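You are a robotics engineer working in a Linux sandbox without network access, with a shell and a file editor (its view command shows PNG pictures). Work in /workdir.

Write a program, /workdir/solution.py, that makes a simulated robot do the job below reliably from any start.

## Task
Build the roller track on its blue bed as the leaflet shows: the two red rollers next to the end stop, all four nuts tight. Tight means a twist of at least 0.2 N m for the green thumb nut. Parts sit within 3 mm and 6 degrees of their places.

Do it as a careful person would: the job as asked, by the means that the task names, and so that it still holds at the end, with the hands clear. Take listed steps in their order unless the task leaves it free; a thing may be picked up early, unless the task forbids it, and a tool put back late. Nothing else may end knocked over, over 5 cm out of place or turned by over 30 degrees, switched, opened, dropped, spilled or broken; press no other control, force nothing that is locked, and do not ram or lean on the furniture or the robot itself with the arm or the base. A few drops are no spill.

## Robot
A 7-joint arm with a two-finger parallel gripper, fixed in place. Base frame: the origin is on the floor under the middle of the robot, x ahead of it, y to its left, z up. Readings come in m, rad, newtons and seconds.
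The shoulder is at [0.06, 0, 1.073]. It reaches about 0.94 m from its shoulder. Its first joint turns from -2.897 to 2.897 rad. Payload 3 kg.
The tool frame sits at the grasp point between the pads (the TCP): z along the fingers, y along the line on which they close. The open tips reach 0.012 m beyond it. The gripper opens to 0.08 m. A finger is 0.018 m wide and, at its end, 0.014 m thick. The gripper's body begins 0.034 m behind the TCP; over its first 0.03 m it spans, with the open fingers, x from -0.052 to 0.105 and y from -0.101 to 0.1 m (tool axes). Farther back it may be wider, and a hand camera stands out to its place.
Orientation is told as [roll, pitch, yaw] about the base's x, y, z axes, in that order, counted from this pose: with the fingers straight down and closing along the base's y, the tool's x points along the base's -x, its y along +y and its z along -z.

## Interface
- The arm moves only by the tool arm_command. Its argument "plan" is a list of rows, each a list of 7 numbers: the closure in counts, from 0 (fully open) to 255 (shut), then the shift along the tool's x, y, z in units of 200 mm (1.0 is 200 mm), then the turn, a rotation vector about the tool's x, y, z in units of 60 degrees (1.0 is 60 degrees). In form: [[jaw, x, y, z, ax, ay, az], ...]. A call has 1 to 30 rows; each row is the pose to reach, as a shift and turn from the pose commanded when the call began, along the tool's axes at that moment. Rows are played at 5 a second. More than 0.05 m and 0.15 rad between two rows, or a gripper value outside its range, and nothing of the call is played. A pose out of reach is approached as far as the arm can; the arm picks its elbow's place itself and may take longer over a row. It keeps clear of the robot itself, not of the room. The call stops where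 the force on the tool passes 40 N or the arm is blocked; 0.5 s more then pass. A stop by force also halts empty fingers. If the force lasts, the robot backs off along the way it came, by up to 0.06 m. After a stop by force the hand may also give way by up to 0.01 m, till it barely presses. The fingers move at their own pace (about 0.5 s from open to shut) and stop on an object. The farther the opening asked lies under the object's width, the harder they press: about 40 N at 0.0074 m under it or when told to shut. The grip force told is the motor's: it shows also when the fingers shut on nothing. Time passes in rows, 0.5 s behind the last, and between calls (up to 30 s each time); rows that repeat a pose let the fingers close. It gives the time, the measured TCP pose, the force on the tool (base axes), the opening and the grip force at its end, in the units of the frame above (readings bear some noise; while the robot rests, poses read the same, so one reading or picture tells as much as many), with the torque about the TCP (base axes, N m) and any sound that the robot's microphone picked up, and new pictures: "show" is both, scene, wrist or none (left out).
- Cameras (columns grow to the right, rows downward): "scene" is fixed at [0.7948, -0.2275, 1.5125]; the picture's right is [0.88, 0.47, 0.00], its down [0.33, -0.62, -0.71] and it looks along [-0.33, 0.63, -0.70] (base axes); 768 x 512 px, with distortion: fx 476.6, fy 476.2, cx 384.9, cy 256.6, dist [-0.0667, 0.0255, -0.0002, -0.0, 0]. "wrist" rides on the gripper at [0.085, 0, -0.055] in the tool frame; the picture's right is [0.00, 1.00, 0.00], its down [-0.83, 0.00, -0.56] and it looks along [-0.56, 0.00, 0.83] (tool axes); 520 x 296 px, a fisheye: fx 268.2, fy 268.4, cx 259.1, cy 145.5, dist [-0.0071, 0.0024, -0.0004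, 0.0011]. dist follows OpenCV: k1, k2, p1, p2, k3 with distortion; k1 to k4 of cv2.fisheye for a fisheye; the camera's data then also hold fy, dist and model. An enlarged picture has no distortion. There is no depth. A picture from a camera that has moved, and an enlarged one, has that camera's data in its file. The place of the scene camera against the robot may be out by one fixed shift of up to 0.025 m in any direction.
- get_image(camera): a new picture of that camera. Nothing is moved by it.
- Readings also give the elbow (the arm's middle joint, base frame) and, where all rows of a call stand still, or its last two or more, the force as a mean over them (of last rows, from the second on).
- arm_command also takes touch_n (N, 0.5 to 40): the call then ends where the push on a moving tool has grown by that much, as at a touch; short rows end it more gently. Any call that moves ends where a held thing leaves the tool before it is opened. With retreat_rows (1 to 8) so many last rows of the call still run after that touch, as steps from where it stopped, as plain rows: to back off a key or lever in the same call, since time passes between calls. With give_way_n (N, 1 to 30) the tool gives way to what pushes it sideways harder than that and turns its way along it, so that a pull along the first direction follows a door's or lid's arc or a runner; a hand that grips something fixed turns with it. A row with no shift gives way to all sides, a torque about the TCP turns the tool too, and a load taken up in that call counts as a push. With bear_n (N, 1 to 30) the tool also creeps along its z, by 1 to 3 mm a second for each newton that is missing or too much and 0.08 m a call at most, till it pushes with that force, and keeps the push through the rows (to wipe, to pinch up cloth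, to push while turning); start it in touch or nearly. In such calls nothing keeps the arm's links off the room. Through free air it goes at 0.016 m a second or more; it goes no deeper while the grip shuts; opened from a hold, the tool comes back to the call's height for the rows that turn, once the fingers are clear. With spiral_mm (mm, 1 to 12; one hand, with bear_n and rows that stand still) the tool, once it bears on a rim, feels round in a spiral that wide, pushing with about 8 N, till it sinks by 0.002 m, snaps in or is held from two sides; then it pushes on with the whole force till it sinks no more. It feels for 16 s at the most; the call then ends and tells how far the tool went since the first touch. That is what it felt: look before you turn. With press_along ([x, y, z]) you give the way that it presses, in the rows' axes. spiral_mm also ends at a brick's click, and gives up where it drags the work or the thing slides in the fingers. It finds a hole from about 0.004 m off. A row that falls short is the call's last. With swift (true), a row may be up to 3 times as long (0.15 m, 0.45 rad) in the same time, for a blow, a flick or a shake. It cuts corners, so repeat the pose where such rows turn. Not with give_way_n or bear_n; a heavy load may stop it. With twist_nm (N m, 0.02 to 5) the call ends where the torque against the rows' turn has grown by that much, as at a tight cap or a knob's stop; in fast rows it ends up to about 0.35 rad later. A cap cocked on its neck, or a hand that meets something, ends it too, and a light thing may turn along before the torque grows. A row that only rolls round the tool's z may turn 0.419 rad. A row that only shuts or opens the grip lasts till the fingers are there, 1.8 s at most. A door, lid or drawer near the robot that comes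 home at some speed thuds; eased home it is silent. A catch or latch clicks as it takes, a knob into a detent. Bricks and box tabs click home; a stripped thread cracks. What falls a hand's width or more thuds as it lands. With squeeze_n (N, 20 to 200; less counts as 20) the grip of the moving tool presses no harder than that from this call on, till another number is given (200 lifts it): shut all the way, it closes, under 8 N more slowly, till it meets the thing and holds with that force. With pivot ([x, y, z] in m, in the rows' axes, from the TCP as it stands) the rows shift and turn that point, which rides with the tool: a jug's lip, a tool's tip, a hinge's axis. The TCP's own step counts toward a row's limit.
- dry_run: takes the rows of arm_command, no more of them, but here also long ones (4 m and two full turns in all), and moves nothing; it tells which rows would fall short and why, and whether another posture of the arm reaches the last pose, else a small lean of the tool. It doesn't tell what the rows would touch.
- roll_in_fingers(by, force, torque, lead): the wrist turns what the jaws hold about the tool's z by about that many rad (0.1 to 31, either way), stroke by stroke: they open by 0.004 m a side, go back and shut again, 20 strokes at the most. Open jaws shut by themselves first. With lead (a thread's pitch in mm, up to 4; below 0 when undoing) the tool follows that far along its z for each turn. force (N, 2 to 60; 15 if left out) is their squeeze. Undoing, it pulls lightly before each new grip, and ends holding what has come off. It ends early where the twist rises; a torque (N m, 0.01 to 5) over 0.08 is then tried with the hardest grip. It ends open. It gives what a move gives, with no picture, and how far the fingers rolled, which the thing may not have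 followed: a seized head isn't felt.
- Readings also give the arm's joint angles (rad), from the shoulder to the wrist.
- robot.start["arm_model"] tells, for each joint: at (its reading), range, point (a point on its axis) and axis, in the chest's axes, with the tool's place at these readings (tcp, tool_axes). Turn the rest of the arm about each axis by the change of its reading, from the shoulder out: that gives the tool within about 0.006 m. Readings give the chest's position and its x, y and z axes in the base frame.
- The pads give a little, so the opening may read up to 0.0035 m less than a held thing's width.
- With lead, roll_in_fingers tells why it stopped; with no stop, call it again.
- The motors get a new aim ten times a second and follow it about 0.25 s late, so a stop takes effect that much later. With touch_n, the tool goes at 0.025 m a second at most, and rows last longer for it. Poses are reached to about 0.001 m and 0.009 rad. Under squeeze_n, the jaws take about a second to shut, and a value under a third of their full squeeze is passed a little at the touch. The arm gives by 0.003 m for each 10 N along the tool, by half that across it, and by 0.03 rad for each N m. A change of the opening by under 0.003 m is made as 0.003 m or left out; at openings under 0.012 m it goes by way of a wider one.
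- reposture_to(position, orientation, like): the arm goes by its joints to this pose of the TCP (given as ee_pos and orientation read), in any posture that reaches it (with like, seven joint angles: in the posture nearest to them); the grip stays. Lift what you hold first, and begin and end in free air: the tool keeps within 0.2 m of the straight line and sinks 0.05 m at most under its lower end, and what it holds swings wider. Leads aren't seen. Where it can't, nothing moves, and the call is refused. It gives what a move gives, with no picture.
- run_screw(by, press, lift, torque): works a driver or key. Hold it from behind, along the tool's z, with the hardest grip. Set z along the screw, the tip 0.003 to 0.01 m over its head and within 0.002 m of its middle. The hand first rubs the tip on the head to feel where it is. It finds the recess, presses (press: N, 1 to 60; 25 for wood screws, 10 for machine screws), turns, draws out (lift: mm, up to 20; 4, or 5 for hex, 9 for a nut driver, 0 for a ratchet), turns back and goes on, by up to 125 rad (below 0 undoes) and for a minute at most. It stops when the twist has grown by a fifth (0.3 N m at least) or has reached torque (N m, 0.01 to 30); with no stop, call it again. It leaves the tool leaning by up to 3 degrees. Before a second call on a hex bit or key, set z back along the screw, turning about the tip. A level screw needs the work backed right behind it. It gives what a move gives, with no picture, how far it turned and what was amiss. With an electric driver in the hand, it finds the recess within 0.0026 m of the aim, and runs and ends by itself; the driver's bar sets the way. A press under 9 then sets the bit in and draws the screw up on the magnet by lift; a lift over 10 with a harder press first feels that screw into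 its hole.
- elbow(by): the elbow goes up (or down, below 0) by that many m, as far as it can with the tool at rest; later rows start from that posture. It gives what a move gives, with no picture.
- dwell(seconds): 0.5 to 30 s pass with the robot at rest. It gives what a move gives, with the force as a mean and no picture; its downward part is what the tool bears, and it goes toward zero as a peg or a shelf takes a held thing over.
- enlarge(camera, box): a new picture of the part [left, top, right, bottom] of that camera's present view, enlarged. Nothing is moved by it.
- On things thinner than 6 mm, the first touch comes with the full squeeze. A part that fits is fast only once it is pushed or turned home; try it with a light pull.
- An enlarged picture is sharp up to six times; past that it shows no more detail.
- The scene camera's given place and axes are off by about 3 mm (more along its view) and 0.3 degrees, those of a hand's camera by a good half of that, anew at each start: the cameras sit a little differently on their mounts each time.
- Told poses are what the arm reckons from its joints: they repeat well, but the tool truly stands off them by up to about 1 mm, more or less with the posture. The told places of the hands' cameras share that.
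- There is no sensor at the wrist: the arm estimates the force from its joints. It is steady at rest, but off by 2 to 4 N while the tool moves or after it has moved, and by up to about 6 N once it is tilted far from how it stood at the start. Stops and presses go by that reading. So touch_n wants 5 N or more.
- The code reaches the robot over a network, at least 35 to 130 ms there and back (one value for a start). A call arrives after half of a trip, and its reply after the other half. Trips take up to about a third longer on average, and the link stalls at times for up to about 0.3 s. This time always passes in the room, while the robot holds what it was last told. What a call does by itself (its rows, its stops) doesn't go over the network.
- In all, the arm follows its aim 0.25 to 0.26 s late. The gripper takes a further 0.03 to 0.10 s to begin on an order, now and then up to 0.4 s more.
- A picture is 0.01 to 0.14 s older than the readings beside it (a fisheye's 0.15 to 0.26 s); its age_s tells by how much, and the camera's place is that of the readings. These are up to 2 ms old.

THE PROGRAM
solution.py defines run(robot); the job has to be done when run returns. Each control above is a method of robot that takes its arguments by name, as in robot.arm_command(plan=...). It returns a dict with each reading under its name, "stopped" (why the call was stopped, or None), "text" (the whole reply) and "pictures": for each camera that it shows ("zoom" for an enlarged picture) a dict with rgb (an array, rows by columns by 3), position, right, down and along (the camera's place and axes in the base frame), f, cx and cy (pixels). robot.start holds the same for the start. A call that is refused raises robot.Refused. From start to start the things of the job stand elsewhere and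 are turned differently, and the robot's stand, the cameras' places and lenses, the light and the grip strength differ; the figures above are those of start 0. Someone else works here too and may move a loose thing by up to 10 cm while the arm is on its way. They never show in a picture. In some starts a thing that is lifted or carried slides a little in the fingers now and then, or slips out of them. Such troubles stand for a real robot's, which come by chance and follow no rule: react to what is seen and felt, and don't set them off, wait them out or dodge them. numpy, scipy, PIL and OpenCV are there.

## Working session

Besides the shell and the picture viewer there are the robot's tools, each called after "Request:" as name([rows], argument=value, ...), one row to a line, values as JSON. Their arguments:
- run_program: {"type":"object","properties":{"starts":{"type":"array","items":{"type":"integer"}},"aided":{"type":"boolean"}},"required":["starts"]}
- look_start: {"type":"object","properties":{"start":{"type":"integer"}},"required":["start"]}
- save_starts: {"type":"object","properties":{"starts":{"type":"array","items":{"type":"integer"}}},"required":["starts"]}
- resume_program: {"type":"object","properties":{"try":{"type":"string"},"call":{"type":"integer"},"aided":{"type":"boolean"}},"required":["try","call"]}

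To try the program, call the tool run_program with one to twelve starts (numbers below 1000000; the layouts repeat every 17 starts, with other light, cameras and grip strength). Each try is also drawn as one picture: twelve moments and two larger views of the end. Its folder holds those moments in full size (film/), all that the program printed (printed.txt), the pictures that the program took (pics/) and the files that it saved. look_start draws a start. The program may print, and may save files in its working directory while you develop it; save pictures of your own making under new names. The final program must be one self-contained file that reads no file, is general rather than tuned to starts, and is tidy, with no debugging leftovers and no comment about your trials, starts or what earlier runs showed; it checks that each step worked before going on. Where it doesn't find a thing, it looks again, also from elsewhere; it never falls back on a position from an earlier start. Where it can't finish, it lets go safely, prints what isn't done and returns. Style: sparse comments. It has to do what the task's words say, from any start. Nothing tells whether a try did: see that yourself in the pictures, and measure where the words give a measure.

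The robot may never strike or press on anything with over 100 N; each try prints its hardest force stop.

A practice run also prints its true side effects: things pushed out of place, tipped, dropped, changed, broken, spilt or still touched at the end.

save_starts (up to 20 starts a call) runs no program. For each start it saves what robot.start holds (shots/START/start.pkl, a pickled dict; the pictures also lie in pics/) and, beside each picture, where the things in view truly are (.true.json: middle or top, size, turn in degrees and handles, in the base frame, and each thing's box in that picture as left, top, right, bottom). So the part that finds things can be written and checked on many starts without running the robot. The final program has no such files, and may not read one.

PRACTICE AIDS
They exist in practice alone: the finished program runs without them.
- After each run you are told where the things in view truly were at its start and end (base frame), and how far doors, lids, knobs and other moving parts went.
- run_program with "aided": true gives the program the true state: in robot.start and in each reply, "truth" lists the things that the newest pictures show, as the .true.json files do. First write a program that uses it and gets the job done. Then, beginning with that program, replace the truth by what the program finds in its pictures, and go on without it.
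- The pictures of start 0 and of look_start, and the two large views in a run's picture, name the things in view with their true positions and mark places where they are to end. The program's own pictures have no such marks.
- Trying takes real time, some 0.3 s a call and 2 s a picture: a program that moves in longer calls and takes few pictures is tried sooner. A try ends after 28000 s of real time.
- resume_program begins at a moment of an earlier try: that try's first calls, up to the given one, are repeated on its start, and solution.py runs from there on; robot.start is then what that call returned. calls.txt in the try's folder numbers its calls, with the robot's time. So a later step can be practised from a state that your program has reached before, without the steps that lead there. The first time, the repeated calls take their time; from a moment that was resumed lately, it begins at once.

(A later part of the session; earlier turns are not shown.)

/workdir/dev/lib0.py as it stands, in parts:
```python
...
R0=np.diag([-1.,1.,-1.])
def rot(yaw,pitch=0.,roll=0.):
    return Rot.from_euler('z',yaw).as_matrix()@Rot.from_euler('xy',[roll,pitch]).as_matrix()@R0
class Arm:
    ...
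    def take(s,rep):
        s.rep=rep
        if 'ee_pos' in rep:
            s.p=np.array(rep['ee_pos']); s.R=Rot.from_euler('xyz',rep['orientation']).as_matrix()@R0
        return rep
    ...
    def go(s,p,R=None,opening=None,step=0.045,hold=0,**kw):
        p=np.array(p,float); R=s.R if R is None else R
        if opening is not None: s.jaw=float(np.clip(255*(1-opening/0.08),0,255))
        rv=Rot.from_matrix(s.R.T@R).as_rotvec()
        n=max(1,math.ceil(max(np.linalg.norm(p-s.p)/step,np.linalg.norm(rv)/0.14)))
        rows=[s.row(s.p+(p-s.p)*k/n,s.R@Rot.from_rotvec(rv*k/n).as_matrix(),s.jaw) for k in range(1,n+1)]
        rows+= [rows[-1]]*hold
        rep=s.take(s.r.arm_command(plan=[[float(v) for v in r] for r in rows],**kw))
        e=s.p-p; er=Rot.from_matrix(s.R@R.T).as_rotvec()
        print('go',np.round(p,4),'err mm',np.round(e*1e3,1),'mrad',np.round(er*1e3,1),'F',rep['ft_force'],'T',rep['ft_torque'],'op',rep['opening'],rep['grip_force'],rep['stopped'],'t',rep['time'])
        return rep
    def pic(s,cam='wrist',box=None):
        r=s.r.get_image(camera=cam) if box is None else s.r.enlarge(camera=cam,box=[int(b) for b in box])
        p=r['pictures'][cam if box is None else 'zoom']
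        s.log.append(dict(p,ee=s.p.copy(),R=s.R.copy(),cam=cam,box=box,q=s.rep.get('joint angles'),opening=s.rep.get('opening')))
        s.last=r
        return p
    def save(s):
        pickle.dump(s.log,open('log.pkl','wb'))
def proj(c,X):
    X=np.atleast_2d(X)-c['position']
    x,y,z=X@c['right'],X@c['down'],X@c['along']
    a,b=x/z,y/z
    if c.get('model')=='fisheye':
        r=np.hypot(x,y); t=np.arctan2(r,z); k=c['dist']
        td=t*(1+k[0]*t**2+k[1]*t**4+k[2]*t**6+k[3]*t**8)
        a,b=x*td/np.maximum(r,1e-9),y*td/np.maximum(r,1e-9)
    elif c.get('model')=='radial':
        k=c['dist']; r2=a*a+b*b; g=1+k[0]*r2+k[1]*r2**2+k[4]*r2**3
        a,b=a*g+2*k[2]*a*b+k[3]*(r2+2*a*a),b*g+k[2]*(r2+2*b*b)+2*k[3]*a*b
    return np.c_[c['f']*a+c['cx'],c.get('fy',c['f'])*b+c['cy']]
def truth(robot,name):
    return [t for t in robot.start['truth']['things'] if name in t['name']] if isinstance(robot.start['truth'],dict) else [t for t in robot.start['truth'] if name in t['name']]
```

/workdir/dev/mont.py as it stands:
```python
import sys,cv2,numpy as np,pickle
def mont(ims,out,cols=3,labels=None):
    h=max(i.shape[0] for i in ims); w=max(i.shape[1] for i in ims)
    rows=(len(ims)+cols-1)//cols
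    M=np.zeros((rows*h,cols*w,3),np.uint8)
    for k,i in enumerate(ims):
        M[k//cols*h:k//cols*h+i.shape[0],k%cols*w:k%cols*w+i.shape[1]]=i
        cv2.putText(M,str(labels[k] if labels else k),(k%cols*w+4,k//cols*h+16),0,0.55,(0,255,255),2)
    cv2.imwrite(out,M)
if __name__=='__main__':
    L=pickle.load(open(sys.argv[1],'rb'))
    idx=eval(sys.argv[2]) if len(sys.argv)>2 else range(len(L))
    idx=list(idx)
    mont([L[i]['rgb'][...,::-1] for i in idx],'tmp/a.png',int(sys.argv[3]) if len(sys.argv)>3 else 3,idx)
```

Request:
run_program(starts=[3], aided=true)

```text
start 3: the program ran to its end; ended at 53 s after 55 calls; force stops 0; side effects: none; picture: runs/004_start3/film.png
truly, at the start (base frame, m): track bed middle [0.435, 0.502, 0.783], turned -44.0 degrees; steel roller middle [0.099, 0.65, 0.764], turned -134.0 degrees; steel roller middle [0.294, 0.851, 0.764], turned -134.0 degrees; steel roller middle [0.177, 0.731, 0.764], turned -134.0 degrees; steel roller middle [0.216, 0.771, 0.764], turned -134.0 degrees; red brake roller middle [0.138, 0.69, 0.764], turned -134.0 degrees; red brake roller middle [0.255, 0.811, 0.764], turned -134.0 degrees; keeper bar middle [0.266, 0.34, 0.753], turned -46.0 degrees; yellow guide rail middle [0.316, 0.389, 0.756], turned -46.0 degrees; keeper bar middle [0.291, 0.364, 0.753], turned -46.0 degrees; yellow guide rail middle [0.217, 0.61, 0.746], turned 41.0 degrees; short spacer middle [0.443, 0.152, 0.749], turned -6.0 degrees; short spacer middle [0.564, 0.549, 0.749], turned 66.0 degrees; short spacer middle [0.56, 0.329, 0.749], turned -154.0 degrees; short spacer middle [0.48, 0.126, 0.749], turned 20.0 degrees; end stop middle [0.612, 0.175, 0.77], turned -144.0 degrees
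truly, at the end (base frame, m): track bed middle [0.435, 0.502, 0.783], turned -44.0 degrees; steel roller middle [0.099, 0.65, 0.764], turned -134.0 degrees; steel roller middle [0.294, 0.851, 0.764], turned -134.0 degrees; steel roller middle [0.177, 0.731, 0.764], turned -134.0 degrees; steel roller middle [0.216, 0.771, 0.764], turned -134.0 degrees; red brake roller middle [0.138, 0.69, 0.764], turned -134.0 degrees; red brake roller middle [0.255, 0.811, 0.764], turned -134.0 degrees; keeper bar middle [0.266, 0.34, 0.753], turned -46.0 degrees; yellow guide rail middle [0.316, 0.389, 0.756], turned -46.0 degrees; keeper bar middle [0.291, 0.364, 0.753], turned -46.0 degrees; yellow guide rail middle [0.217, 0.61, 0.746], turned 41.0 degrees; short spacer middle [0.443, 0.152, 0.749], turned -6.0 degrees; short spacer middle [0.564, 0.549, 0.749], turned 66.0 degrees; short spacer middle [0.56, 0.329, 0.749], turned -154.0 degrees; short spacer middle [0.48, 0.126, 0.749], turned 20.0 degrees; end stop middle [0.612, 0.175, 0.77], turned -144.0 degrees
] [0.956, 0.412, -0.024, 2.005, 0.014, 0.726, 0.129] [-1.3, 0.2, 0.2] 29.9
rz2 err [-0.4 -0.9 -0.3] [-0.7  0.7 -2.9] [0.956, 0.412, -0.024, 2.005, 0.016, 0.726, 0.138] [-0.6, 0.5, 0.7] 30.6
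z2 err [-0.4 -0.5 -0.1] [-0.7  0.7 -2.9] [0.956, 0.415, -0.024, 2.005, 0.016, 0.721, 0.138] [-0.7, -0.4, 2.0] 31.3
z2 err [-0.2 -0.8 -0.3] [-0.7  0.7 -2.9] [0.956, 0.419, -0.024, 2.005, 0.016, 0.717, 0.138] [1.7, -0.8, 2.3] 32.1
z2 err [-0.4 -0.4 -0.3] [-0.7  0.7 -2.9] [0.956, 0.422, -0.024, 2.007, 0.016, 0.714, 0.138] [1.1, -0.7, 0.7] 32.8
z2 err [-0.3 -0.7  0.3] [-0.7  0.7 -2.9] [0.956, 0.426, -0.024, 2.007, 0.016, 0.71, 0.138] [2.5, -1.5, 1.7] 33.6
z2 err [-0.2 -0.7  0.1] [-0.7  0.7 -2.9] [0.956, 0.429, -0.023, 2.007, 0.016, 0.707, 0.138] [1.8, -1.8, 1.4] 34.3
z2 err [-0.1 -0.6 -0.2] [-0.7  0.7 -2.9] [0.955, 0.433, -0.023, 2.007, 0.016, 0.703, 0.138] [1.4, 0.0, 1.7] 35.0
z2 err [-0.2 -0.7  0. ] [-0.7  0.7 -2.9] [0.955, 0.436, -0.023, 2.007, 0.016, 0.698, 0.138] [0.9, 0.5, 1.3] 35.8
z2 err [-0.1 -0.5  0. ] [-0.7  0.7 -2.9] [0.955, 0.442, -0.023, 2.007, 0.016, 0.695, 0.138] [0.2, -0.2, 1.0] 36.5
y40 err [ 0.3 -0.5  0.4] [-2.1 -0.7 -2.9] [1.005, 0.459, -0.007, 1.976, 0.002, 0.709, 0.213] [0.7, 1.2, 0.0] 37.3
y40 err [-0.4 -0.  -0.9] [ 0.7  2.1 -2.9] [0.948, 0.443, -0.016, 2.005, 0.014, 0.695, 0.14] [-0.3, 1.2, 0.5] 38.0
y40 err [-0.4 -0.7 -0.1] [-0.7  0.7 -2.9] [1.026, 0.459, -0.03, 1.979, 0.021, 0.705, 0.199] [-0.8, 1.0, 2.0] 39.1
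y40 err [-0.4 -0.5 -0.3] [-0.7  0.7 -2.9] [0.972, 0.442, -0.04, 2.007, 0.028, 0.695, 0.131] [-2.4, -0.4, -0.3] 40.3
y40 err [ 0.  -0.4 -0.2] [-0.7  0.7 -2.9] [1.021, 0.459, -0.024, 1.977, 0.017, 0.707, 0.202] [1.4, 0.7, 2.0] 41.8
y40 err [-0.  -0.2 -0.2] [-0.7  0.7 -2.9] [0.967, 0.442, -0.033, 2.005, 0.023, 0.695, 0.133] [0.5, 1.2, -0.6] 43.4
y40 err [-0.8 -0.1  0. ] [-0.7  0.7 -0.9] [1.016, 0.459, -0.017, 1.977, 0.012, 0.707, 0.206] [0.1, -0.3, -0.5] 45.3
y40 err [-0.4 -0.4 -0.3] [-1.4  1.4 -2.9] [0.96, 0.442, -0.028, 2.007, 0.019, 0.695, 0.136] [-0.6, -0.2, 1.5] 47.3
z20 touch err [-0.7 -0.6  0.1] [-1.4  1.4 -2.9] [0.958, 0.403, -0.026, 2.005, 0.016, 0.735, 0.138] [0.0, 0.5, 0.0] 48.6
z20 touch err [-0.4 -0.5 -0.3] [-1.4  1.4 -2.9] [0.955, 0.442, -0.023, 2.007, 0.016, 0.695, 0.138] [0.1, -0.8, 1.4] 50.0
z20 touch err [-0.5 -0.6 -0.1] [-1.4  1.4 -2.9] [0.955, 0.403, -0.021, 2.005, 0.014, 0.733, 0.14] [-1.3, -0.2, -0.5] 51.4
z20 touch err [-0.5 -0.2  0. ] [-1.4  1.4 -2.9] [0.951, 0.442, -0.019, 2.007, 0.014, 0.695, 0.14] [0.0, 0.2, 1.8] 52.7
```

```bash
cd /workdir; cat runs/004*/printed.txt
```

```text
go [0.4211 0.4876 0.89  ] err mm [-0.4 -0.2  0.4] mrad [-1.4  1.4  0.1] F [1.7, -0.4, -0.2] T [-0.15, 0.11, -0.08] op 0.08 0.1 None t 1.8
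dwell err [-0.2 -0.5 -0.3] [-1.4  1.4  0.1] [0.955, 0.412, -0.023, 2.005, 0.014, 0.726, 0.122] [0.6, 1.1, -0.7] 2.8
dwell err [-0.2 -0.4 -0.2] [-1.4  1.4  0.1] [0.955, 0.412, -0.023, 2.005, 0.014, 0.726, 0.122] [0.5, 0.9, -0.8] 3.9
dwell err [-0.3 -0.4 -0.2] [-1.4  1.4  0.1] [0.955, 0.412, -0.023, 2.005, 0.014, 0.726, 0.122] [0.5, 1.1, -0.8] 5.1
zero err [-0.2 -0.4 -0.2] [-1.4  1.4  0.1] [0.955, 0.412, -0.023, 2.005, 0.014, 0.726, 0.122] [0.7, 1.1, -0.8] 5.9
zero err [-0.3 -0.4 -0.2] [-1.4  1.4  0.1] [0.955, 0.412, -0.023, 2.005, 0.014, 0.726, 0.122] [0.5, 1.2, -0.7] 6.6
zero err [-0.2 -0.4 -0.2] [-1.4  1.4  0.1] [0.955, 0.412, -0.023, 2.005, 0.014, 0.726, 0.122] [0.5, 1.1, -0.7] 7.4
zero err [-0.2 -0.4 -0.2] [-1.4  1.4  0.1] [0.955, 0.412, -0.023, 2.005, 0.014, 0.726, 0.122] [0.6, 1.0, -0.7] 8.1
zero5 err [-0.2 -0.4 -0.2] [-1.4  1.4  0.1] [0.955, 0.412, -0.023, 2.005, 0.014, 0.726, 0.122] [0.6, 1.1, -0.5] 9.7
zero5 err [-0.2 -0.4 -0.2] [-1.4  1.4  0.1] [0.955, 0.412, -0.023, 2.005, 0.014, 0.726, 0.122] [0.6, 1.0, -0.8] 11.2
zero5 err [-0.2 -0.4 -0.2] [-1.4  1.4  0.1] [0.955, 0.412, -0.023, 2.005, 0.014, 0.726, 0.122] [0.6, 1.0, -0.7] 12.7
x.2 err [-0.2 -0.3 -0.2] [-1.4  1.4  0.1] [0.955, 0.412, -0.023, 2.005, 0.014, 0.726, 0.122] [0.5, 1.0, -0.6] 13.5
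x.2 err [ 0.1 -0.1 -0.2] [-1.4  1.4  0.1] [0.955, 0.412, -0.023, 2.005, 0.014, 0.726, 0.122] [0.5, 1.0, -0.7] 14.2
x.2 err [ 0.1  0.  -0.2] [-1.4  1.4  0.1] [0.955, 0.412, -0.023, 2.005, 0.014, 0.726, 0.122] [0.7, 1.0, -0.8] 15.0
x.2 err [ 0.3  0.2 -0.2] [-1.4  1.4  0.1] [0.955, 0.412, -0.023, 2.005, 0.014, 0.726, 0.122] [0.6, 1.1, -0.8] 15.7
x.2 err [-0.5  0.1  0. ] [0.  0.  0.1] [0.956, 0.408, -0.023, 2.009, 0.014, 0.724, 0.122] [1.1, -0.2, -0.6] 16.4
x.2 err [-0.4  0.2 -0.1] [-1.4  1.4  0.1] [0.956, 0.41, -0.023, 2.009, 0.014, 0.724, 0.122] [1.1, -0.3, -0.6] 17.2
x.2 err [-0.2  0.3 -0.1] [-1.4  1.4  0.1] [0.956, 0.41, -0.023, 2.009, 0.014, 0.724, 0.122] [1.2, -0.2, -0.6] 17.9
x.2 err [-0.1  0.4 -0.1] [-1.4  1.4  0.1] [0.956, 0.41, -0.023, 2.009, 0.014, 0.724, 0.122] [1.0, -0.3, -0.5] 18.7
-x.2 err [-0.2  0.3 -0.1] [-1.4  1.4  0.1] [0.956, 0.41, -0.023, 2.009, 0.014, 0.724, 0.122] [1.2, -0.3, -0.6] 19.4
-x.2 err [-0.4  0.2 -0.1] [-1.4  1.4  0.1] [0.956, 0.41, -0.023, 2.009, 0.014, 0.724, 0.122] [1.0, -0.1, -0.5] 20.2
-x.2 err [-0.5  0.  -0.1] [-1.4  1.4  0.1] [0.956, 0.41, -0.023, 2.009, 0.014, 0.724, 0.122] [1.1, -0.4, -0.5] 20.9
-x.2 err [-0.7 -0.1 -0.1] [-1.4  1.4  0.1] [0.956, 0.41, -0.023, 2.009, 0.014, 0.724, 0.122] [1.1, -0.2, -0.5] 21.7
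-x.2 err [ 0.  -0.5 -0.4] [-1.4  1.4  0.1] [0.955, 0.412, -0.023, 2.005, 0.014, 0.726, 0.122] [-0.1, -0.3, 0.4] 22.4
-x.2 err [-0.1 -0.5 -0.3] [-1.4  1.4  0.1] [0.955, 0.412, -0.023, 2.005, 0.014, 0.726, 0.122] [-0.1, -0.4, 0.2] 23.1
-x.2 err [-0.3 -0.7 -0.3] [-1.4  1.4  0.1] [0.955, 0.412, -0.023, 2.005, 0.014, 0.726, 0.122] [0.0, -0.3, 0.3] 23.9
-x.2 err [-0.4 -0.8 -0.3] [-1.4  1.4  0.1] [0.955, 0.412, -0.023, 2.005, 0.014, 0.726, 0.122] [0.0, -0.2, 0.4] 24.6
rz2 err [-0.4 -0.8 -0.3] [-1.4  1.4  2.1] [0.955, 0.412, -0.023, 2.005, 0.014, 0.726, 0.122] [-0.1, -0.4, 0.4] 25.4
rz2 err [-0.4 -0.8 -0.3] [-1.4  1.4  4.1] [0.955, 0.412, -0.023, 2.005, 0.014, 0.726, 0.122] [-0.1, -0.3, 0.1] 26.1
rz2 err [-0.4 -0.8 -0.3] [-1.4  1.4  6.1] [0.955, 0.412, -0.023, 2.005, 0.014, 0.726, 0.122] [-0.2, -0.3, 0.3] 26.9
rz2 err [-0.4 -0.8 -0.3] [-1.4  1.4 -2.9] [0.956, 0.412, -0.024, 2.005, 0.016, 0.726, 0.131] [-1.2, 0.1, 0.3] 27.6
rz2 err [-0.4 -0.9 -0.3] [-1.4  1.4 -0.9] [0.956, 0.412, -0.024, 2.005, 0.014, 0.726, 0.129] [-1.2, 0.0, 0.3] 28.4
rz2 err [-0.4 -0.8 -0.3] [-1.4  1.4  1.1] [0.956, 0.412, -0.024, 2.005, 0.014, 0.726, 0.129] [-1.2, -0.1, 0.3] 29.1
rz2 err [-0.4 -0.8 -0.3] [-1.4  1.4  3.1] [0.956, 0.412, -0.024, 2.005, 0.014, 0.726, 0.129] [-1.3, 0.2, 0.2] 29.9
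rz2 err [-0.4 -0.9 -0.3] [-0.7  0.7 -2.9] [0.956, 0.412, -0.024, 2.005, 0.016, 0.726, 0.138] [-0.6, 0.5, 0.7] 30.6
z2 err [-0.4 -0.5 -0.1] [-0.7  0.7 -2.9] [0.956, 0.415, -0.024, 2.005, 0.016, 0.721, 0.138] [-0.7, -0.4, 2.0] 31.3
z2 err [-0.2 -0.8 -0.3] [-0.7  0.7 -2.9] [0.956, 0.419, -0.024, 2.005, 0.016, 0.717, 0.138] [1.7, -0.8, 2.3] 32.1
z2 err [-0.4 -0.4 -0.3] [-0.7  0.7 -2.9] [0.956, 0.422, -0.024, 2.007, 0.016, 0.714, 0.138] [1.1, -0.7, 0.7] 32.8
z2 err [-0.3 -0.7  0.3] [-0.7  0.7 -2.9] [0.956, 0.426, -0.024, 2.007, 0.016, 0.71, 0.138] [2.5, -1.5, 1.7] 33.6
z2 err [-0.2 -0.7  0.1] [-0.7  0.7 -2.9] [0.956, 0.429, -0.023, 2.007, 0.016, 0.707, 0.138] [1.8, -1.8, 1.4] 34.3
z2 err [-0.1 -0.6 -0.2] [-0.7  0.7 -2.9] [0.955, 0.433, -0.023, 2.007, 0.016, 0.703, 0.138] [1.4, 0.0, 1.7] 35.0
z2 err [-0.2 -0.7  0. ] [-0.7  0.7 -2.9] [0.955, 0.436, -0.023, 2.007, 0.016, 0.698, 0.138] [0.9, 0.5, 1.3] 35.8
z2 err [-0.1 -0.5  0. ] [-0.7  0.7 -2.9] [0.955, 0.442, -0.023, 2.007, 0.016, 0.695, 0.138] [0.2, -0.2, 1.0] 36.5
y40 err [ 0.3 -0.5  0.4] [-2.1 -0.7 -2.9] [1.005, 0.459, -0.007, 1.976, 0.002, 0.709, 0.213] [0.7, 1.2, 0.0] 37.3
y40 err [-0.4 -0.  -0.9] [ 0.7  2.1 -2.9] [0.948, 0.443, -0.016, 2.005, 0.014, 0.695, 0.14] [-0.3, 1.2, 0.5] 38.0
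y40 err [-0.4 -0.7 -0.1] [-0.7  0.7 -2.9] [1.026, 0.459, -0.03, 1.979, 0.021, 0.705, 0.199] [-0.8, 1.0, 2.0] 39.1
y40 err [-0.4 -0.5 -0.3] [-0.7  0.7 -2.9] [0.972, 0.442, -0.04, 2.007, 0.028, 0.695, 0.131] [-2.4, -0.4, -0.3] 40.3
y40 err [ 0.  -0.4 -0.2] [-0.7  0.7 -2.9] [1.021, 0.459, -0.024, 1.977, 0.017, 0.707, 0.202] [1.4, 0.7, 2.0] 41.8
y40 err [-0.  -0.2 -0.2] [-0.7  0.7 -2.9] [0.967, 0.442, -0.033, 2.005, 0.023, 0.695, 0.133] [0.5, 1.2, -0.6] 43.4
y40 err [-0.8 -0.1  0. ] [-0.7  0.7 -0.9] [1.016, 0.459, -0.017, 1.977, 0.012, 0.707, 0.206] [0.1, -0.3, -0.5] 45.3
y40 err [-0.4 -0.4 -0.3] [-1.4  1.4 -2.9] [0.96, 0.442, -0.028, 2.007, 0.019, 0.695, 0.136] [-0.6, -0.2, 1.5] 47.3
z20 touch err [-0.7 -0.6  0.1] [-1.4  1.4 -2.9] [0.958, 0.403, -0.026, 2.005, 0.016, 0.735, 0.138] [0.0, 0.5, 0.0] 48.6
z20 touch err [-0.4 -0.5 -0.3] [-1.4  1.4 -2.9] [0.955, 0.442, -0.023, 2.007, 0.016, 0.695, 0.138] [0.1, -0.8, 1.4] 50.0
z20 touch err [-0.5 -0.6 -0.1] [-1.4  1.4 -2.9] [0.955, 0.403, -0.021, 2.005, 0.014, 0.733, 0.14] [-1.3, -0.2, -0.5] 51.4
z20 touch err [-0.5 -0.2  0. ] [-1.4  1.4 -2.9] [0.951, 0.442, -0.019, 2.007, 0.014, 0.695, 0.14] [0.0, 0.2, 1.8] 52.7
```

```bash
cd /workdir; cat > dev/e2.py <<'E'
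def run(robot):
    a=Arm(robot)
    b=truth(robot,'bed')[0]; c=np.array(b['centre']); yaw=math.radians(b['yaw'])
    u=np.array([math.cos(yaw),math.sin(yaw),0]); v=np.array([-u[1],u[0],0])
    def B(x,y,z): return np.array([c[0],c[1],0.74+z])+x*u+y*v
    R=rot(yaw+math.pi/2+0.003)
    P=B(0,-0.02,0.15)
    a.go(P,R,hold=3)
    c0=robot.start['pictures']['wrist']
    for ax in range(3):
        out=[]
        for k in range(16):
            d=np.zeros(3); d[ax]=0.00025
            a.take(robot.arm_command(plan=[[0,*(R.T@d/0.2),0,0,0]]*2)); P=P+d
            out.append(np.round(a.p*1e3,1).tolist())
        print(ax,np.round(P*1e3,2),out)
    def ori():
        p=a.rep['pictures']['wrist']
        M=np.c_[p['right'],p['down'],p['along']]@np.c_[c0['right'],c0['down'],c0['along']].T
        return np.round(np.degrees(Rot.from_matrix(M).as_euler('xyz')),2).tolist()
    for ax in (2,0):
        for k in range(12):
            d=[0,0,0]; d[ax]=0.12/60
            a.take(robot.arm_command(plan=[[0,0,0,0,*d]]*2,show='wrist'))
            print(ax,ori(),np.round(a.p*1e3,1))
E
cat dev/lib0.py dev/e2.py > solution.py
```

```text
(no output)
```

Request:
run_program(starts=[3], aided=true)

```text
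start 3: the program ran to its end; ended at 71 s after 73 calls; force stops 0; side effects: none; picture: runs/005_start3/film.png
truly, at the start (base frame, m): track bed middle [0.435, 0.502, 0.783], turned -44.0 degrees; steel roller middle [0.099, 0.65, 0.764], turned -134.0 degrees; steel roller middle [0.294, 0.851, 0.764], turned -134.0 degrees; steel roller middle [0.177, 0.731, 0.764], turned -134.0 degrees; steel roller middle [0.216, 0.771, 0.764], turned -134.0 degrees; red brake roller middle [0.138, 0.69, 0.764], turned -134.0 degrees; red brake roller middle [0.255, 0.811, 0.764], turned -134.0 degrees; keeper bar middle [0.266, 0.34, 0.753], turned -46.0 degrees; yellow guide rail middle [0.316, 0.389, 0.756], turned -46.0 degrees; keeper bar middle [0.291, 0.364, 0.753], turned -46.0 degrees; yellow guide rail middle [0.217, 0.61, 0.746], turned 41.0 degrees; short spacer middle [0.443, 0.152, 0.749], turned -6.0 degrees; short spacer middle [0.564, 0.549, 0.749], turned 66.0 degrees; short spacer middle [0.56, 0.329, 0.749], turned -154.0 degrees; short spacer middle [0.48, 0.126, 0.749], turned 20.0 degrees; end stop middle [0.612, 0.175, 0.77], turned -144.0 degrees
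truly, at the end (base frame, m): track bed middle [0.435, 0.502, 0.783], turned -44.0 degrees; steel roller middle [0.099, 0.65, 0.764], turned -134.0 degrees; steel roller middle [0.294, 0.851, 0.764], turned -134.0 degrees; steel roller middle [0.177, 0.731, 0.764], turned -134.0 degrees; steel roller middle [0.216, 0.771, 0.764], turned -134.0 degrees; red brake roller middle [0.138, 0.69, 0.764], turned -134.0 degrees; red brake roller middle [0.255, 0.811, 0.764], turned -134.0 degrees; keeper bar middle [0.266, 0.34, 0.753], turned -46.0 degrees; yellow guide rail middle [0.316, 0.389, 0.756], turned -46.0 degrees; keeper bar middle [0.291, 0.364, 0.753], turned -46.0 degrees; yellow guide rail middle [0.217, 0.61, 0.746], turned 41.0 degrees; short spacer middle [0.443, 0.152, 0.749], turned -6.0 degrees; short spacer middle [0.564, 0.549, 0.749], turned 66.0 degrees; short spacer middle [0.56, 0.329, 0.749], turned -154.0 degrees; short spacer middle [0.48, 0.126, 0.749], turned 20.0 degrees; end stop middle [0.612, 0.175, 0.77], turned -144.0 degrees
go [0.4211 0.4876 0.89  ] err mm [-0.1 -0.2 -0.1] mrad [-2.8 -2.9 -0.9] F [1.1, 1.5, -0.8] T [-0.27, 0.02, 0.02] op 0.08 0.1 None t 2.3
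0 [425.11 487.61 890.  ] [[421.0, 487.4, 890.1], [421.0, 487.4, 890.1], [421.9, 487.7, 890.0], [421.9, 487.7, 890.0], [421.9, 487.7, 890.0], [421.9, 487.7, 890.0], [422.9, 487.9, 890.0], [422.8, 487.9, 890.0], [422.8, 487.9, 890.0], [424.2, 487.1, 889.9], [424.1, 487.1, 889.9], [424.2, 487.1, 889.9], [424.1, 487.1, 889.9], [425.1, 487.5, 889.9], [425.0, 487.5, 889.9], [425.0, 487.5, 889.9]]
1 [425.11 491.61 890.  ] [[425.0, 487.5, 889.9], [425.0, 487.5, 889.9], [424.6, 488.3, 890.0], [425.8, 488.6, 889.9], [425.7, 488.5, 889.9], [425.5, 489.6, 890.0], [425.5, 489.5, 890.0], [425.5, 489.5, 890.0], [425.5, 489.5, 890.0], [425.4, 490.6, 889.8], [425.5, 490.6, 889.9], [425.5, 490.6, 889.8], [425.0, 491.4, 890.0], [425.0, 491.4, 890.1], [425.0, 491.4, 890.0], [425.0, 491.4, 890.1]]
2 [425.11 491.61 894.  ] [[425.0, 491.4, 890.0], [425.0, 491.4, 890.1], [425.0, 491.4, 890.1], [424.9, 491.6, 890.9], [424.9, 491.5, 890.7], [424.9, 491.6, 890.8], [424.9, 491.6, 890.8], [424.9, 491.6, 890.8], [425.2, 491.4, 892.0], [425.1, 491.3, 891.9], [425.2, 491.3, 891.9], [425.2, 491.3, 891.9], [425.2, 491.4, 891.9], [425.2, 491.8, 892.5], [425.2, 491.8, 892.4], [425.2, 491.8, 892.4]]
2 [-0.16, 0.05, 46.1] [425.2 491.8 892.4]
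2 [-0.16, 0.05, 46.1] [425.2 491.8 892.4]
2 [-0.16, 0.05, 46.1] [425.2 491.8 892.4]
2 [-0.15, 0.05, 45.6] [425.1 491.9 893.7]
2 [-0.16, 0.06, 45.6] [425.1 491.9 893.6]
2 [-0.16, 0.06, 45.6] [425.1 491.9 893.6]
2 [-0.16, 0.06, 45.6] [425.1 491.8 893.6]
2 [-0.17, 0.07, 45.12] [425.1 491.9 893.6]
2 [-0.17, 0.07, 45.12] [425.1 491.9 893.6]
2 [-0.17, 0.07, 45.12] [425.1 491.9 893.6]
2 [-0.17, 0.07, 45.12] [425.1 491.9 893.6]
2 [-0.16, 0.05, 44.63] [425.1 491.9 893.7]
0 [-0.16, 0.05, 44.63] [425.2 491.8 893.7]
0 [-0.16, 0.05, 44.62] [425.2 491.8 893.7]
0 [-0.16, 0.05, 44.62] [425.2 491.8 893.6]
0 [-0.16, 0.05, 44.62] [425.2 491.8 893.7]
0 [-0.62, 0.29, 44.62] [425.1 491.9 893.6]
0 [-0.61, 0.28, 44.62] [425.2 491.9 893.7]
0 [-0.86, -0.13, 44.61] [425.4 491.9 893.1]
0 [-0.85, -0.14, 44.61] [425.4 491.9 893.1]
0 [-0.85, -0.14, 44.61] [425.4 491.9 893.1]
0 [-1.28, 0.11, 44.6] [425.4 492.  893. ]
0 [-1.28, 0.11, 44.6] [425.4 492.  893.1]
0 [-1.28, 0.11, 44.6] [425.4 492.  893.1]
```

```bash
cd /workdir; head -c 1500 runs/005*/printed.txt
```

```text
go [0.4211 0.4876 0.89  ] err mm [-0.1 -0.2 -0.1] mrad [-2.8 -2.9 -0.9] F [1.1, 1.5, -0.8] T [-0.27, 0.02, 0.02] op 0.08 0.1 None t 2.3
0 [425.11 487.61 890.  ] [[421.0, 487.4, 890.1], [421.0, 487.4, 890.1], [421.9, 487.7, 890.0], [421.9, 487.7, 890.0], [421.9, 487.7, 890.0], [421.9, 487.7, 890.0], [422.9, 487.9, 890.0], [422.8, 487.9, 890.0], [422.8, 487.9, 890.0], [424.2, 487.1, 889.9], [424.1, 487.1, 889.9], [424.2, 487.1, 889.9], [424.1, 487.1, 889.9], [425.1, 487.5, 889.9], [425.0, 487.5, 889.9], [425.0, 487.5, 889.9]]
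1 [425.11 491.61 890.  ] [[425.0, 487.5, 889.9], [425.0, 487.5, 889.9], [424.6, 488.3, 890.0], [425.8, 488.6, 889.9], [425.7, 488.5, 889.9], [425.5, 489.6, 890.0], [425.5, 489.5, 890.0], [425.5, 489.5, 890.0], [425.5, 489.5, 890.0], [425.4, 490.6, 889.8], [425.5, 490.6, 889.9], [425.5, 490.6, 889.8], [425.0, 491.4, 890.0], [425.0, 491.4, 890.1], [425.0, 491.4, 890.0], [425.0, 491.4, 890.1]]
2 [425.11 491.61 894.  ] [[425.0, 491.4, 890.0], [425.0, 491.4, 890.1], [425.0, 491.4, 890.1], [424.9, 491.6, 890.9], [424.9, 491.5, 890.7], [424.9, 491.6, 890.8], [424.9, 491.6, 890.8], [424.9, 491.6, 890.8], [425.2, 491.4, 892.0], [425.1, 491.3, 891.9], [425.2, 491.3, 891.9], [425.2, 491.3, 891.9], [425.2, 491.4, 891.9], [425.2, 491.8, 892.5], [425.2, 491.8, 892.4], [425.2, 491.8, 892.4]]
2 [-0.16, 0.05, 46.1] [425.2 491.8 892.4]
2 [-0.16, 0.05, 46.1] [425.2 491.8 892.4]
2 [-0.16, 0.05, 46.1] [425.2 491.8 892.4]
2 [-0.15, 0.05, 45.6] [425.1 491.9 893.7]
2 [-0.16, 0.06
```

```bash
cd /workdir; python3 - <<'E'
s=open('dev/lib0.py').read()
s=s.replace("        print('go',np.round","        say('go',np.round")
s+='''
LOG=open('log.txt','w')
def say(*a): print(*a,file=LOG,flush=True)
def zoom(a,X,half,cam='wrist'):
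    c=dict(a.r.start['pictures'][cam])
    if cam=='wrist':
        R0_=Rot.from_euler('xyz',a.r.start['orientation']).as_matrix()@R0
        T=a.R@R0_.T
        c['position']=a.p+T@(c['position']-np.array(a.r.start['ee_pos']))
        for k in ('right','down','along'): c[k]=T@c[k]
    u,v=proj(c,X)[0]; H,W=c['rgb'].shape[:2]
    u=np.clip(u,half,W-half); v=np.clip(v,half,H-half)
    p=a.pic(cam,[u-half,v-half,u+half,v+half]); a.log[-1]['X']=np.array(X)
    return p
'''
open('dev/lib0.py','w').write(s)
E
cat > dev/e3.py <<'E'
def run(robot):
    a=Arm(robot)
    b=truth(robot,'bed')[0]; c=np.array(b['centre']); yaw=math.radians(b['yaw'])
    u=np.array([math.cos(yaw),math.sin(yaw),0]); v=np.array([-u[1],u[0],0])
    def B(x,y,z): return np.array([c[0],c[1],0.74+z])+x*u+y*v
    sp=[np.array(t['centre'])+[0,0,0.009] for t in truth(robot,'spacer')]
    S=min(sp,key=lambda s:np.linalg.norm(s-B(0.25,-0.1,0)))
    az=math.atan2(S[1],S[0])
    a.go(S+[0,0,0.2],rot(az))
    for h,ys in ((0.16,(0,-1.57,0,1.57,3.14)),(0.06,(3.14,1.57,0,-1.57,0))):
        for y in ys:
            a.go(S+[0,0,h],rot(az+y),hold=2); zoom(a,S,40); a.log[-1]['tag']='cal'
    for pitch,roll in ((0.4,0),(-0.3,0),(0,0.35),(0,-0.35)):
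        R=rot(az,pitch,roll); a.go(S-0.1*R[:,2],R,hold=2); zoom(a,S,40); a.log[-1]['tag']='tilt'
    for dx,dy in ((0.05,0),(-0.05,0),(0,0.08),(0,-0.08)):
        R=rot(az); a.go(S+R@[dx,dy,-0.1],R,hold=2); zoom(a,S,40); a.log[-1]['tag']='shift'
    a.go(B(0,0,0.2),rot(yaw+math.pi/2))
    for x,y in ((-0.162,-0.066),(-0.162,0.066),(0.13,0.066),(0.13,-0.066),(0.16,0)):
        for yw,dx in ((math.pi/2,0.07),(math.pi/2,0.0),(0 if x>0 else math.pi,0.0)):
            if yw!=math.pi/2 and y>0: continue
            R=rot(yaw+yw); a.go(B(x,y,0.13)-dx*R[:,0],R,hold=2)
            zoom(a,B(x,y,0.05),70); a.log[-1]['tag']='bed'
    for yw in (0,math.pi/2,math.pi):
        R=rot(yaw+yw); a.go(B(0,0,0.26)-0.0*R[:,0],R,hold=2); a.pic(); a.log[-1]['tag']='wide'
        zoom(a,B(0,0,0.02),140); a.log[-1]['tag']='widez'
    a.save()
E
cat dev/lib0.py dev/e3.py > solution.py
```

```text
(no output)
```

Request:
run_program(starts=[7], aided=true)

```text
start 7: the program ran to its end; ended at 98 s after 73 calls; force stops 0; side effects: none; picture: runs/006_start7/film.png
truly, at the start (base frame, m): track bed middle [0.399, 0.538, 0.783], turned -44.0 degrees; steel roller middle [0.0, 0.63, 0.764], turned -145.0 degrees; steel roller middle [0.229, 0.791, 0.764], turned -145.0 degrees; steel roller middle [0.092, 0.695, 0.764], turned -145.0 degrees; steel roller middle [0.138, 0.727, 0.764], turned -145.0 degrees; red brake roller middle [0.046, 0.663, 0.764], turned -145.0 degrees; red brake roller middle [0.183, 0.759, 0.764], turned -145.0 degrees; keeper bar middle [0.206, 0.398, 0.753], turned -45.0 degrees; yellow guide rail middle [0.256, 0.447, 0.756], turned -45.0 degrees; keeper bar middle [0.231, 0.422, 0.753], turned -45.0 degrees; yellow guide rail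 middle [0.281, 0.472, 0.756], turned -45.0 degrees; short spacer middle [0.486, 0.265, 0.749], turned -107.0 degrees; short spacer middle [0.688, 0.423, 0.749], turned 108.0 degrees; short spacer middle [0.474, 0.317, 0.749], turned 95.0 degrees; short spacer middle [0.629, 0.3, 0.749], turned -13.0 degrees; end stop middle [0.684, 0.224, 0.77], turned 177.0 degrees
truly, at the end (base frame, m): track bed middle [0.399, 0.538, 0.783], turned -44.0 degrees; steel roller middle [0.0, 0.63, 0.764], turned -145.0 degrees; steel roller middle [0.229, 0.791, 0.764], turned -145.0 degrees; steel roller middle [0.092, 0.695, 0.764], turned -145.0 degrees; steel roller middle [0.138, 0.727, 0.764], turned -145.0 degrees; red brake roller middle [0.046, 0.663, 0.764], turned -145.0 degrees; red brake roller middle [0.183, 0.759, 0.764], turned -145.0 degrees; keeper bar middle [0.206, 0.398, 0.753], turned -45.0 degrees; yellow guide rail middle [0.256, 0.447, 0.756], turned -45.0 degrees; keeper bar middle [0.231, 0.422, 0.753], turned -45.0 degrees; yellow guide rail middle [0.281, 0.472, 0.756], turned -45.0 degrees; short spacer middle [0.486, 0.265, 0.749], turned -107.0 degrees; short spacer middle [0.688, 0.423, 0.749], turned 108.0 degrees; short spacer middle [0.474, 0.317, 0.749], turned 95.0 degrees; short spacer middle [0.629, 0.3, 0.749], turned -13.0 degrees; end stop middle [0.684, 0.224, 0.77], turned 177.0 degrees
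```

```bash
cd /workdir; python3 - <<'E'
import pickle,sys,cv2
sys.path.insert(0,'dev')
from mont import mont
L=pickle.load(open('runs/006_start7/log.pkl','rb'))
print([(i,l['tag'],l['f']) for i,l in enumerate(L)])
idx=[0,5,10,18,19,20,21,22,23,24,25,26,27,28,29,30]
mont([cv2.resize(L[i]['rgb'][...,::-1],(360,360),interpolation=cv2.INTER_AREA) for i in idx],'tmp/a.png',4,idx)
E
```

```text
[(0, 'cal', 1621.5), (1, 'cal', 1619.0), (2, 'cal', 1623.9), (3, 'cal', 1623.9), (4, 'cal', 1623.9), (5, 'cal', 1712.5), (6, 'cal', 1709.8), (7, 'cal', 1709.8), (8, 'cal', 1712.5), (9, 'cal', 1709.8), (10, 'tilt', 1690.8), (11, 'tilt', 1693.5), (12, 'tilt', 1693.5), (13, 'tilt', 1690.8), (14, 'shift', 1688.2), (15, 'shift', 1451.6), (16, 'shift', 1359.2), (17, 'shift', 1369.6), (18, 'bed', 864.6), (19, 'bed', 941.7), (20, 'bed', 940.8), (21, 'bed', 863.9), (22, 'bed', 941.7), (23, 'bed', 866.0), (24, 'bed', 940.8), (25, 'bed', 863.9), (26, 'bed', 940.0), (27, 'bed', 939.2), (28, 'bed', 864.6), (29, 'bed', 941.7), (30, 'bed', 940.8), (31, 'wide', 268.2), (32, 'widez', 398.3), (33, 'wide', 268.2), (34, 'widez', 398.3), (35, 'wide', 268.2), (36, 'widez', 398.3)]
```

View /workdir/tmp/a.png

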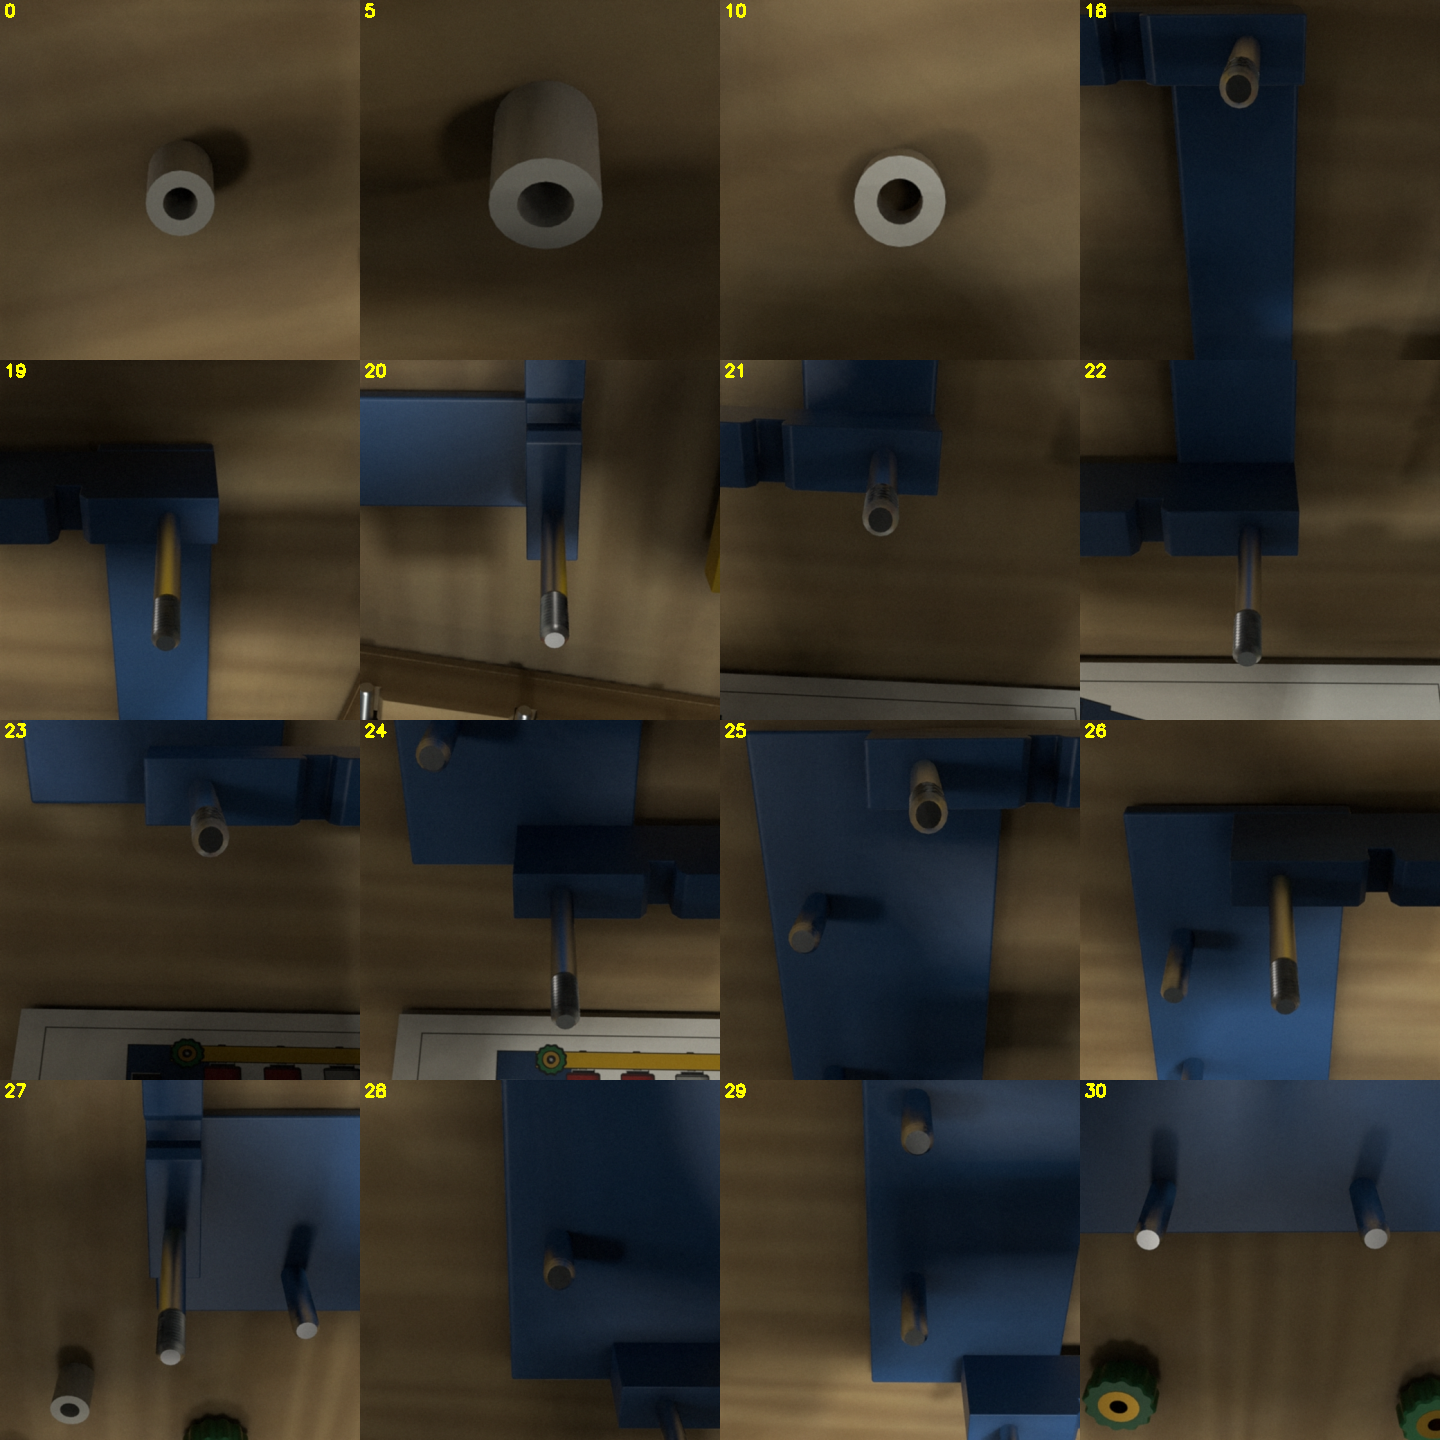

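```bash
cd /workdir; cat > dev/vis0.py <<'E'
import numpy as np, cv2, pickle, math
from scipy.spatial.transform import Rotation as Rot
from scipy.optimize import least_squares
from scipy.ndimage import map_coordinates, gaussian_filter1d
def axes(c):
    M=np.c_[c['right'],c['down'],c['along']]
    U,_,V=np.linalg.svd(M); return U@V
def corrected(c,k):
    c=dict(c); M=axes(c)
    c['position']=c['position']+M@k[:3]; M=M@Rot.from_rotvec(k[3:6]).as_matrix()
    c['right'],c['down'],c['along']=M.T
    return c
exec(open('dev/lib0.py').read().split('def proj')[1].join(['def proj','']).split('def truth')[0])
def feat(c):
    if 'lab' not in c:
        im=np.sqrt(cv2.GaussianBlur(c['rgb'].astype(np.float32),(0,0),0.8)+4)
        c['lab']=im
    return c['lab']
def sample(im,P):
    return cv2.remap(im,P[...,0].astype(np.float32),P[...,1].astype(np.float32),cv2.INTER_LINEAR,borderMode=cv2.BORDER_REPLICATE)
def edges(c,X,T,rng,w=None):
    p=proj(c,X); t=proj(c,X+1e-4*T)-p; t/=np.linalg.norm(t,axis=1)[:,None]; n=np.c_[t[:,1],-t[:,0]]
    s=np.arange(-rng,rng+.01,0.5)
    pr=sum(sample(feat(c),p[:,None]+s[None,:,None]*n[:,None]+o*t[:,None]) for o in (-1.5,0,1.5))/3
    d=gaussian_filter1d(pr,1.5,axis=1,order=1)
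    g=np.linalg.norm(d,axis=2) if w is None else np.abs(d@w)
    i=np.clip(g.argmax(1),1,len(s)-2); r=np.arange(len(i))
    a,b,e=g[r,i-1],g[r,i],g[r,i+1]
    o=s[i]+0.5*np.clip(0.5*(a-e)/np.minimum(a-2*b+e,-1e-9),-1,1)
    return p+o[:,None]*n,n,b
def circle(C,r,n=40):
    a=np.arange(n)*2*np.pi/n
    return C+r*np.c_[np.cos(a),np.sin(a),0*a],np.c_[-np.sin(a),np.cos(a),0*a]
E
cat > dev/cal.py <<'E'
exec(open('dev/vis0.py').read())
import sys
L=pickle.load(open(sys.argv[1],'rb'))
L=[l for l in L if l['tag'] in('cal','tilt','shift')]
obs=[]
for c in L:
    im=feat(c); gx=cv2.Sobel(im,cv2.CV_32F,1,0); gy=cv2.Sobel(im,cv2.CV_32F,0,1); G=np.sqrt((gx**2+gy**2).sum(2))
    best=None
    P=np.vstack([proj(c,circle(c['X'],r)[0]) for r in (0.0035,0.007)])
    g=np.mgrid[-50:51,-50:51].reshape(2,-1).T
    sc=np.sqrt(sample(G,g[:,None]+P[None])).sum(1); d=g[sc.argmax()]
    p0=proj(c,c['X'])[0]; J=np.c_[proj(c,c['X']+[1e-3,0,0])[0]-p0,proj(c,c['X']+[0,1e-3,0])[0]-p0]
    C=c['X']+np.r_[np.linalg.solve(J,d)*1e-3,0]; rs=[0.0035,0.007]
    for it in range(3):
        E=[edges(c,*circle(C,r),4) for r in rs]
        def res(x): return np.concatenate([((proj(c,circle(np.r_[x[:2],C[2]],r)[0])-e[0])*e[1]).sum(1) for r,e in zip(x[2:],E)])
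        s=least_squares(res,np.r_[C[:2],rs],loss='cauchy',f_scale=0.4,x_scale=1e-3); C=np.r_[s.x[:2],C[2]]; rs=s.x[2:]
    print(c['tag'],np.round((C-c['X'])*1e3,2),np.round(rs*2e3,2),np.round(np.median(np.abs(s.fun)),2))
    obs.append(proj(c,C)[0])
for tags in (('cal',),('cal','shift'),('cal','tilt','shift')):
    def res(x,allv=False):
        r=[]
        for c,o in zip(L,obs):
            if c['tag'] in tags or allv:
                r.append((proj(corrected(c,x[:6]),x[6:9])[0]-o)*np.linalg.norm(x[6:9]-c['position'])/c['f']*1e3)
        if allv: return np.array(r)
        return np.r_[np.concatenate(r),x[:3]/0.002*0.05,x[3:6]/0.003*0.05]
    s=least_squares(res,np.r_[np.zeros(6),L[0]['X']],x_scale=1e-3)
    print(tags,np.round(s.x[:6]*1e3,2),np.round(s.x[6:]*1e3,2),'tool',np.round((L[0]['R'].T@axes(L[0])@s.x[:3])*1e3,2),np.round((L[0]['R'].T@axes(L[0])@s.x[3:6])*1e3,2)); print(np.round(res(s.x,True).T,2))
np.save(sys.argv[1].replace('log.pkl','k.npy'),s.x[:6])
E
python3 dev/cal.py runs/006_start7/log.pkl
```

```text
cal [2.81 1.   0.  ] [ 6.81 13.91] 0.1
cal [ 1.88 -1.97  0.  ] [ 6.85 13.94] 0.09
cal [2.67 0.82 0.  ] [ 6.82 13.91] 0.1
cal [-0.39  1.94  0.  ] [ 6.86 13.91] 0.1
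cal [-1.23 -0.91  0.  ] [ 6.83 13.92] 0.11
cal [-0.76 -0.81  0.  ] [ 6.85 13.78] 0.15
cal [0.35 1.43 0.  ] [ 6.88 13.79] 0.15
cal [2.5  0.55 0.  ] [ 6.86 13.79] 0.11
cal [ 1.52 -1.71  0.  ] [ 6.83 13.75] 0.17
cal [2.44 0.69 0.  ] [ 6.84 13.76] 0.13
tilt [2.34 0.55 0.  ] [ 6.81 13.8 ] 0.12
tilt [3.32 0.94 0.  ] [ 6.86 13.9 ] 0.1
tilt [2.58 0.78 0.  ] [ 6.86 13.84] 0.11
tilt [2.92 0.55 0.  ] [ 6.83 13.83] 0.09
shift [1.71 0.04 0.  ] [ 6.81 13.84] 0.08
shift [3.14 0.89 0.  ] [ 6.86 13.83] 0.13
shift [2.16 1.73 0.  ] [ 6.8  13.83] 0.08
shift [3.22 0.14 0.  ] [ 6.84 13.9 ] 0.09
('cal',) [ 0.33 -0.7  -3.2   1.22 -0.99 -1.07] [486.81 264.94 759.08] tool [ 2.38  0.33 -2.25] [ 1.42  1.22 -0.32]
[[-0.01 -0.06  0.05 -0.16  0.18 -0.1   0.09  0.09 -0.02 -0.06  0.07  0.18
   0.33 -0.07  0.18  0.19 -0.54  0.43]
 [-0.06  0.03  0.15 -0.12 -0.    0.    0.15 -0.04 -0.05 -0.05 -0.31  0.12
  -0.04 -0.1   0.62 -0.23 -0.15 -0.14]]
('cal', 'shift') [ 0.43 -0.48 -5.45 -2.16 -1.47 -0.93] [486.8  264.91 760.44] tool [ 3.47  0.43 -4.24] [ 1.74 -2.16  0.06]
[[-0.03 -0.07  0.04 -0.14  0.19 -0.11  0.07  0.06 -0.06 -0.11  0.04  0.15
   0.76 -0.55  0.17  0.14 -0.04 -0.1 ]
 [-0.1   0.02  0.1  -0.16 -0.    0.02  0.12 -0.06 -0.04 -0.08 -0.79  0.45
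  -0.07 -0.13  0.3   0.15 -0.11 -0.14]]
('cal', 'tilt', 'shift') [ 0.48 -1.63 -3.79 -2.24 -1.63 -0.93] [486.81 264.9  758.43] tool [ 3.48  0.48 -2.22] [ 1.87 -2.24  0.15]
[[-0.05 -0.08  0.02 -0.16  0.2  -0.12  0.05  0.02 -0.07 -0.14  0.01  0.12
   0.05  0.1   0.15  0.1  -0.07 -0.13]
 [-0.09  0.03  0.11 -0.17 -0.01  0.01  0.13 -0.05 -0.03 -0.07 -0.04 -0.
   0.01 -0.06  0.31  0.17 -0.11 -0.13]]
```

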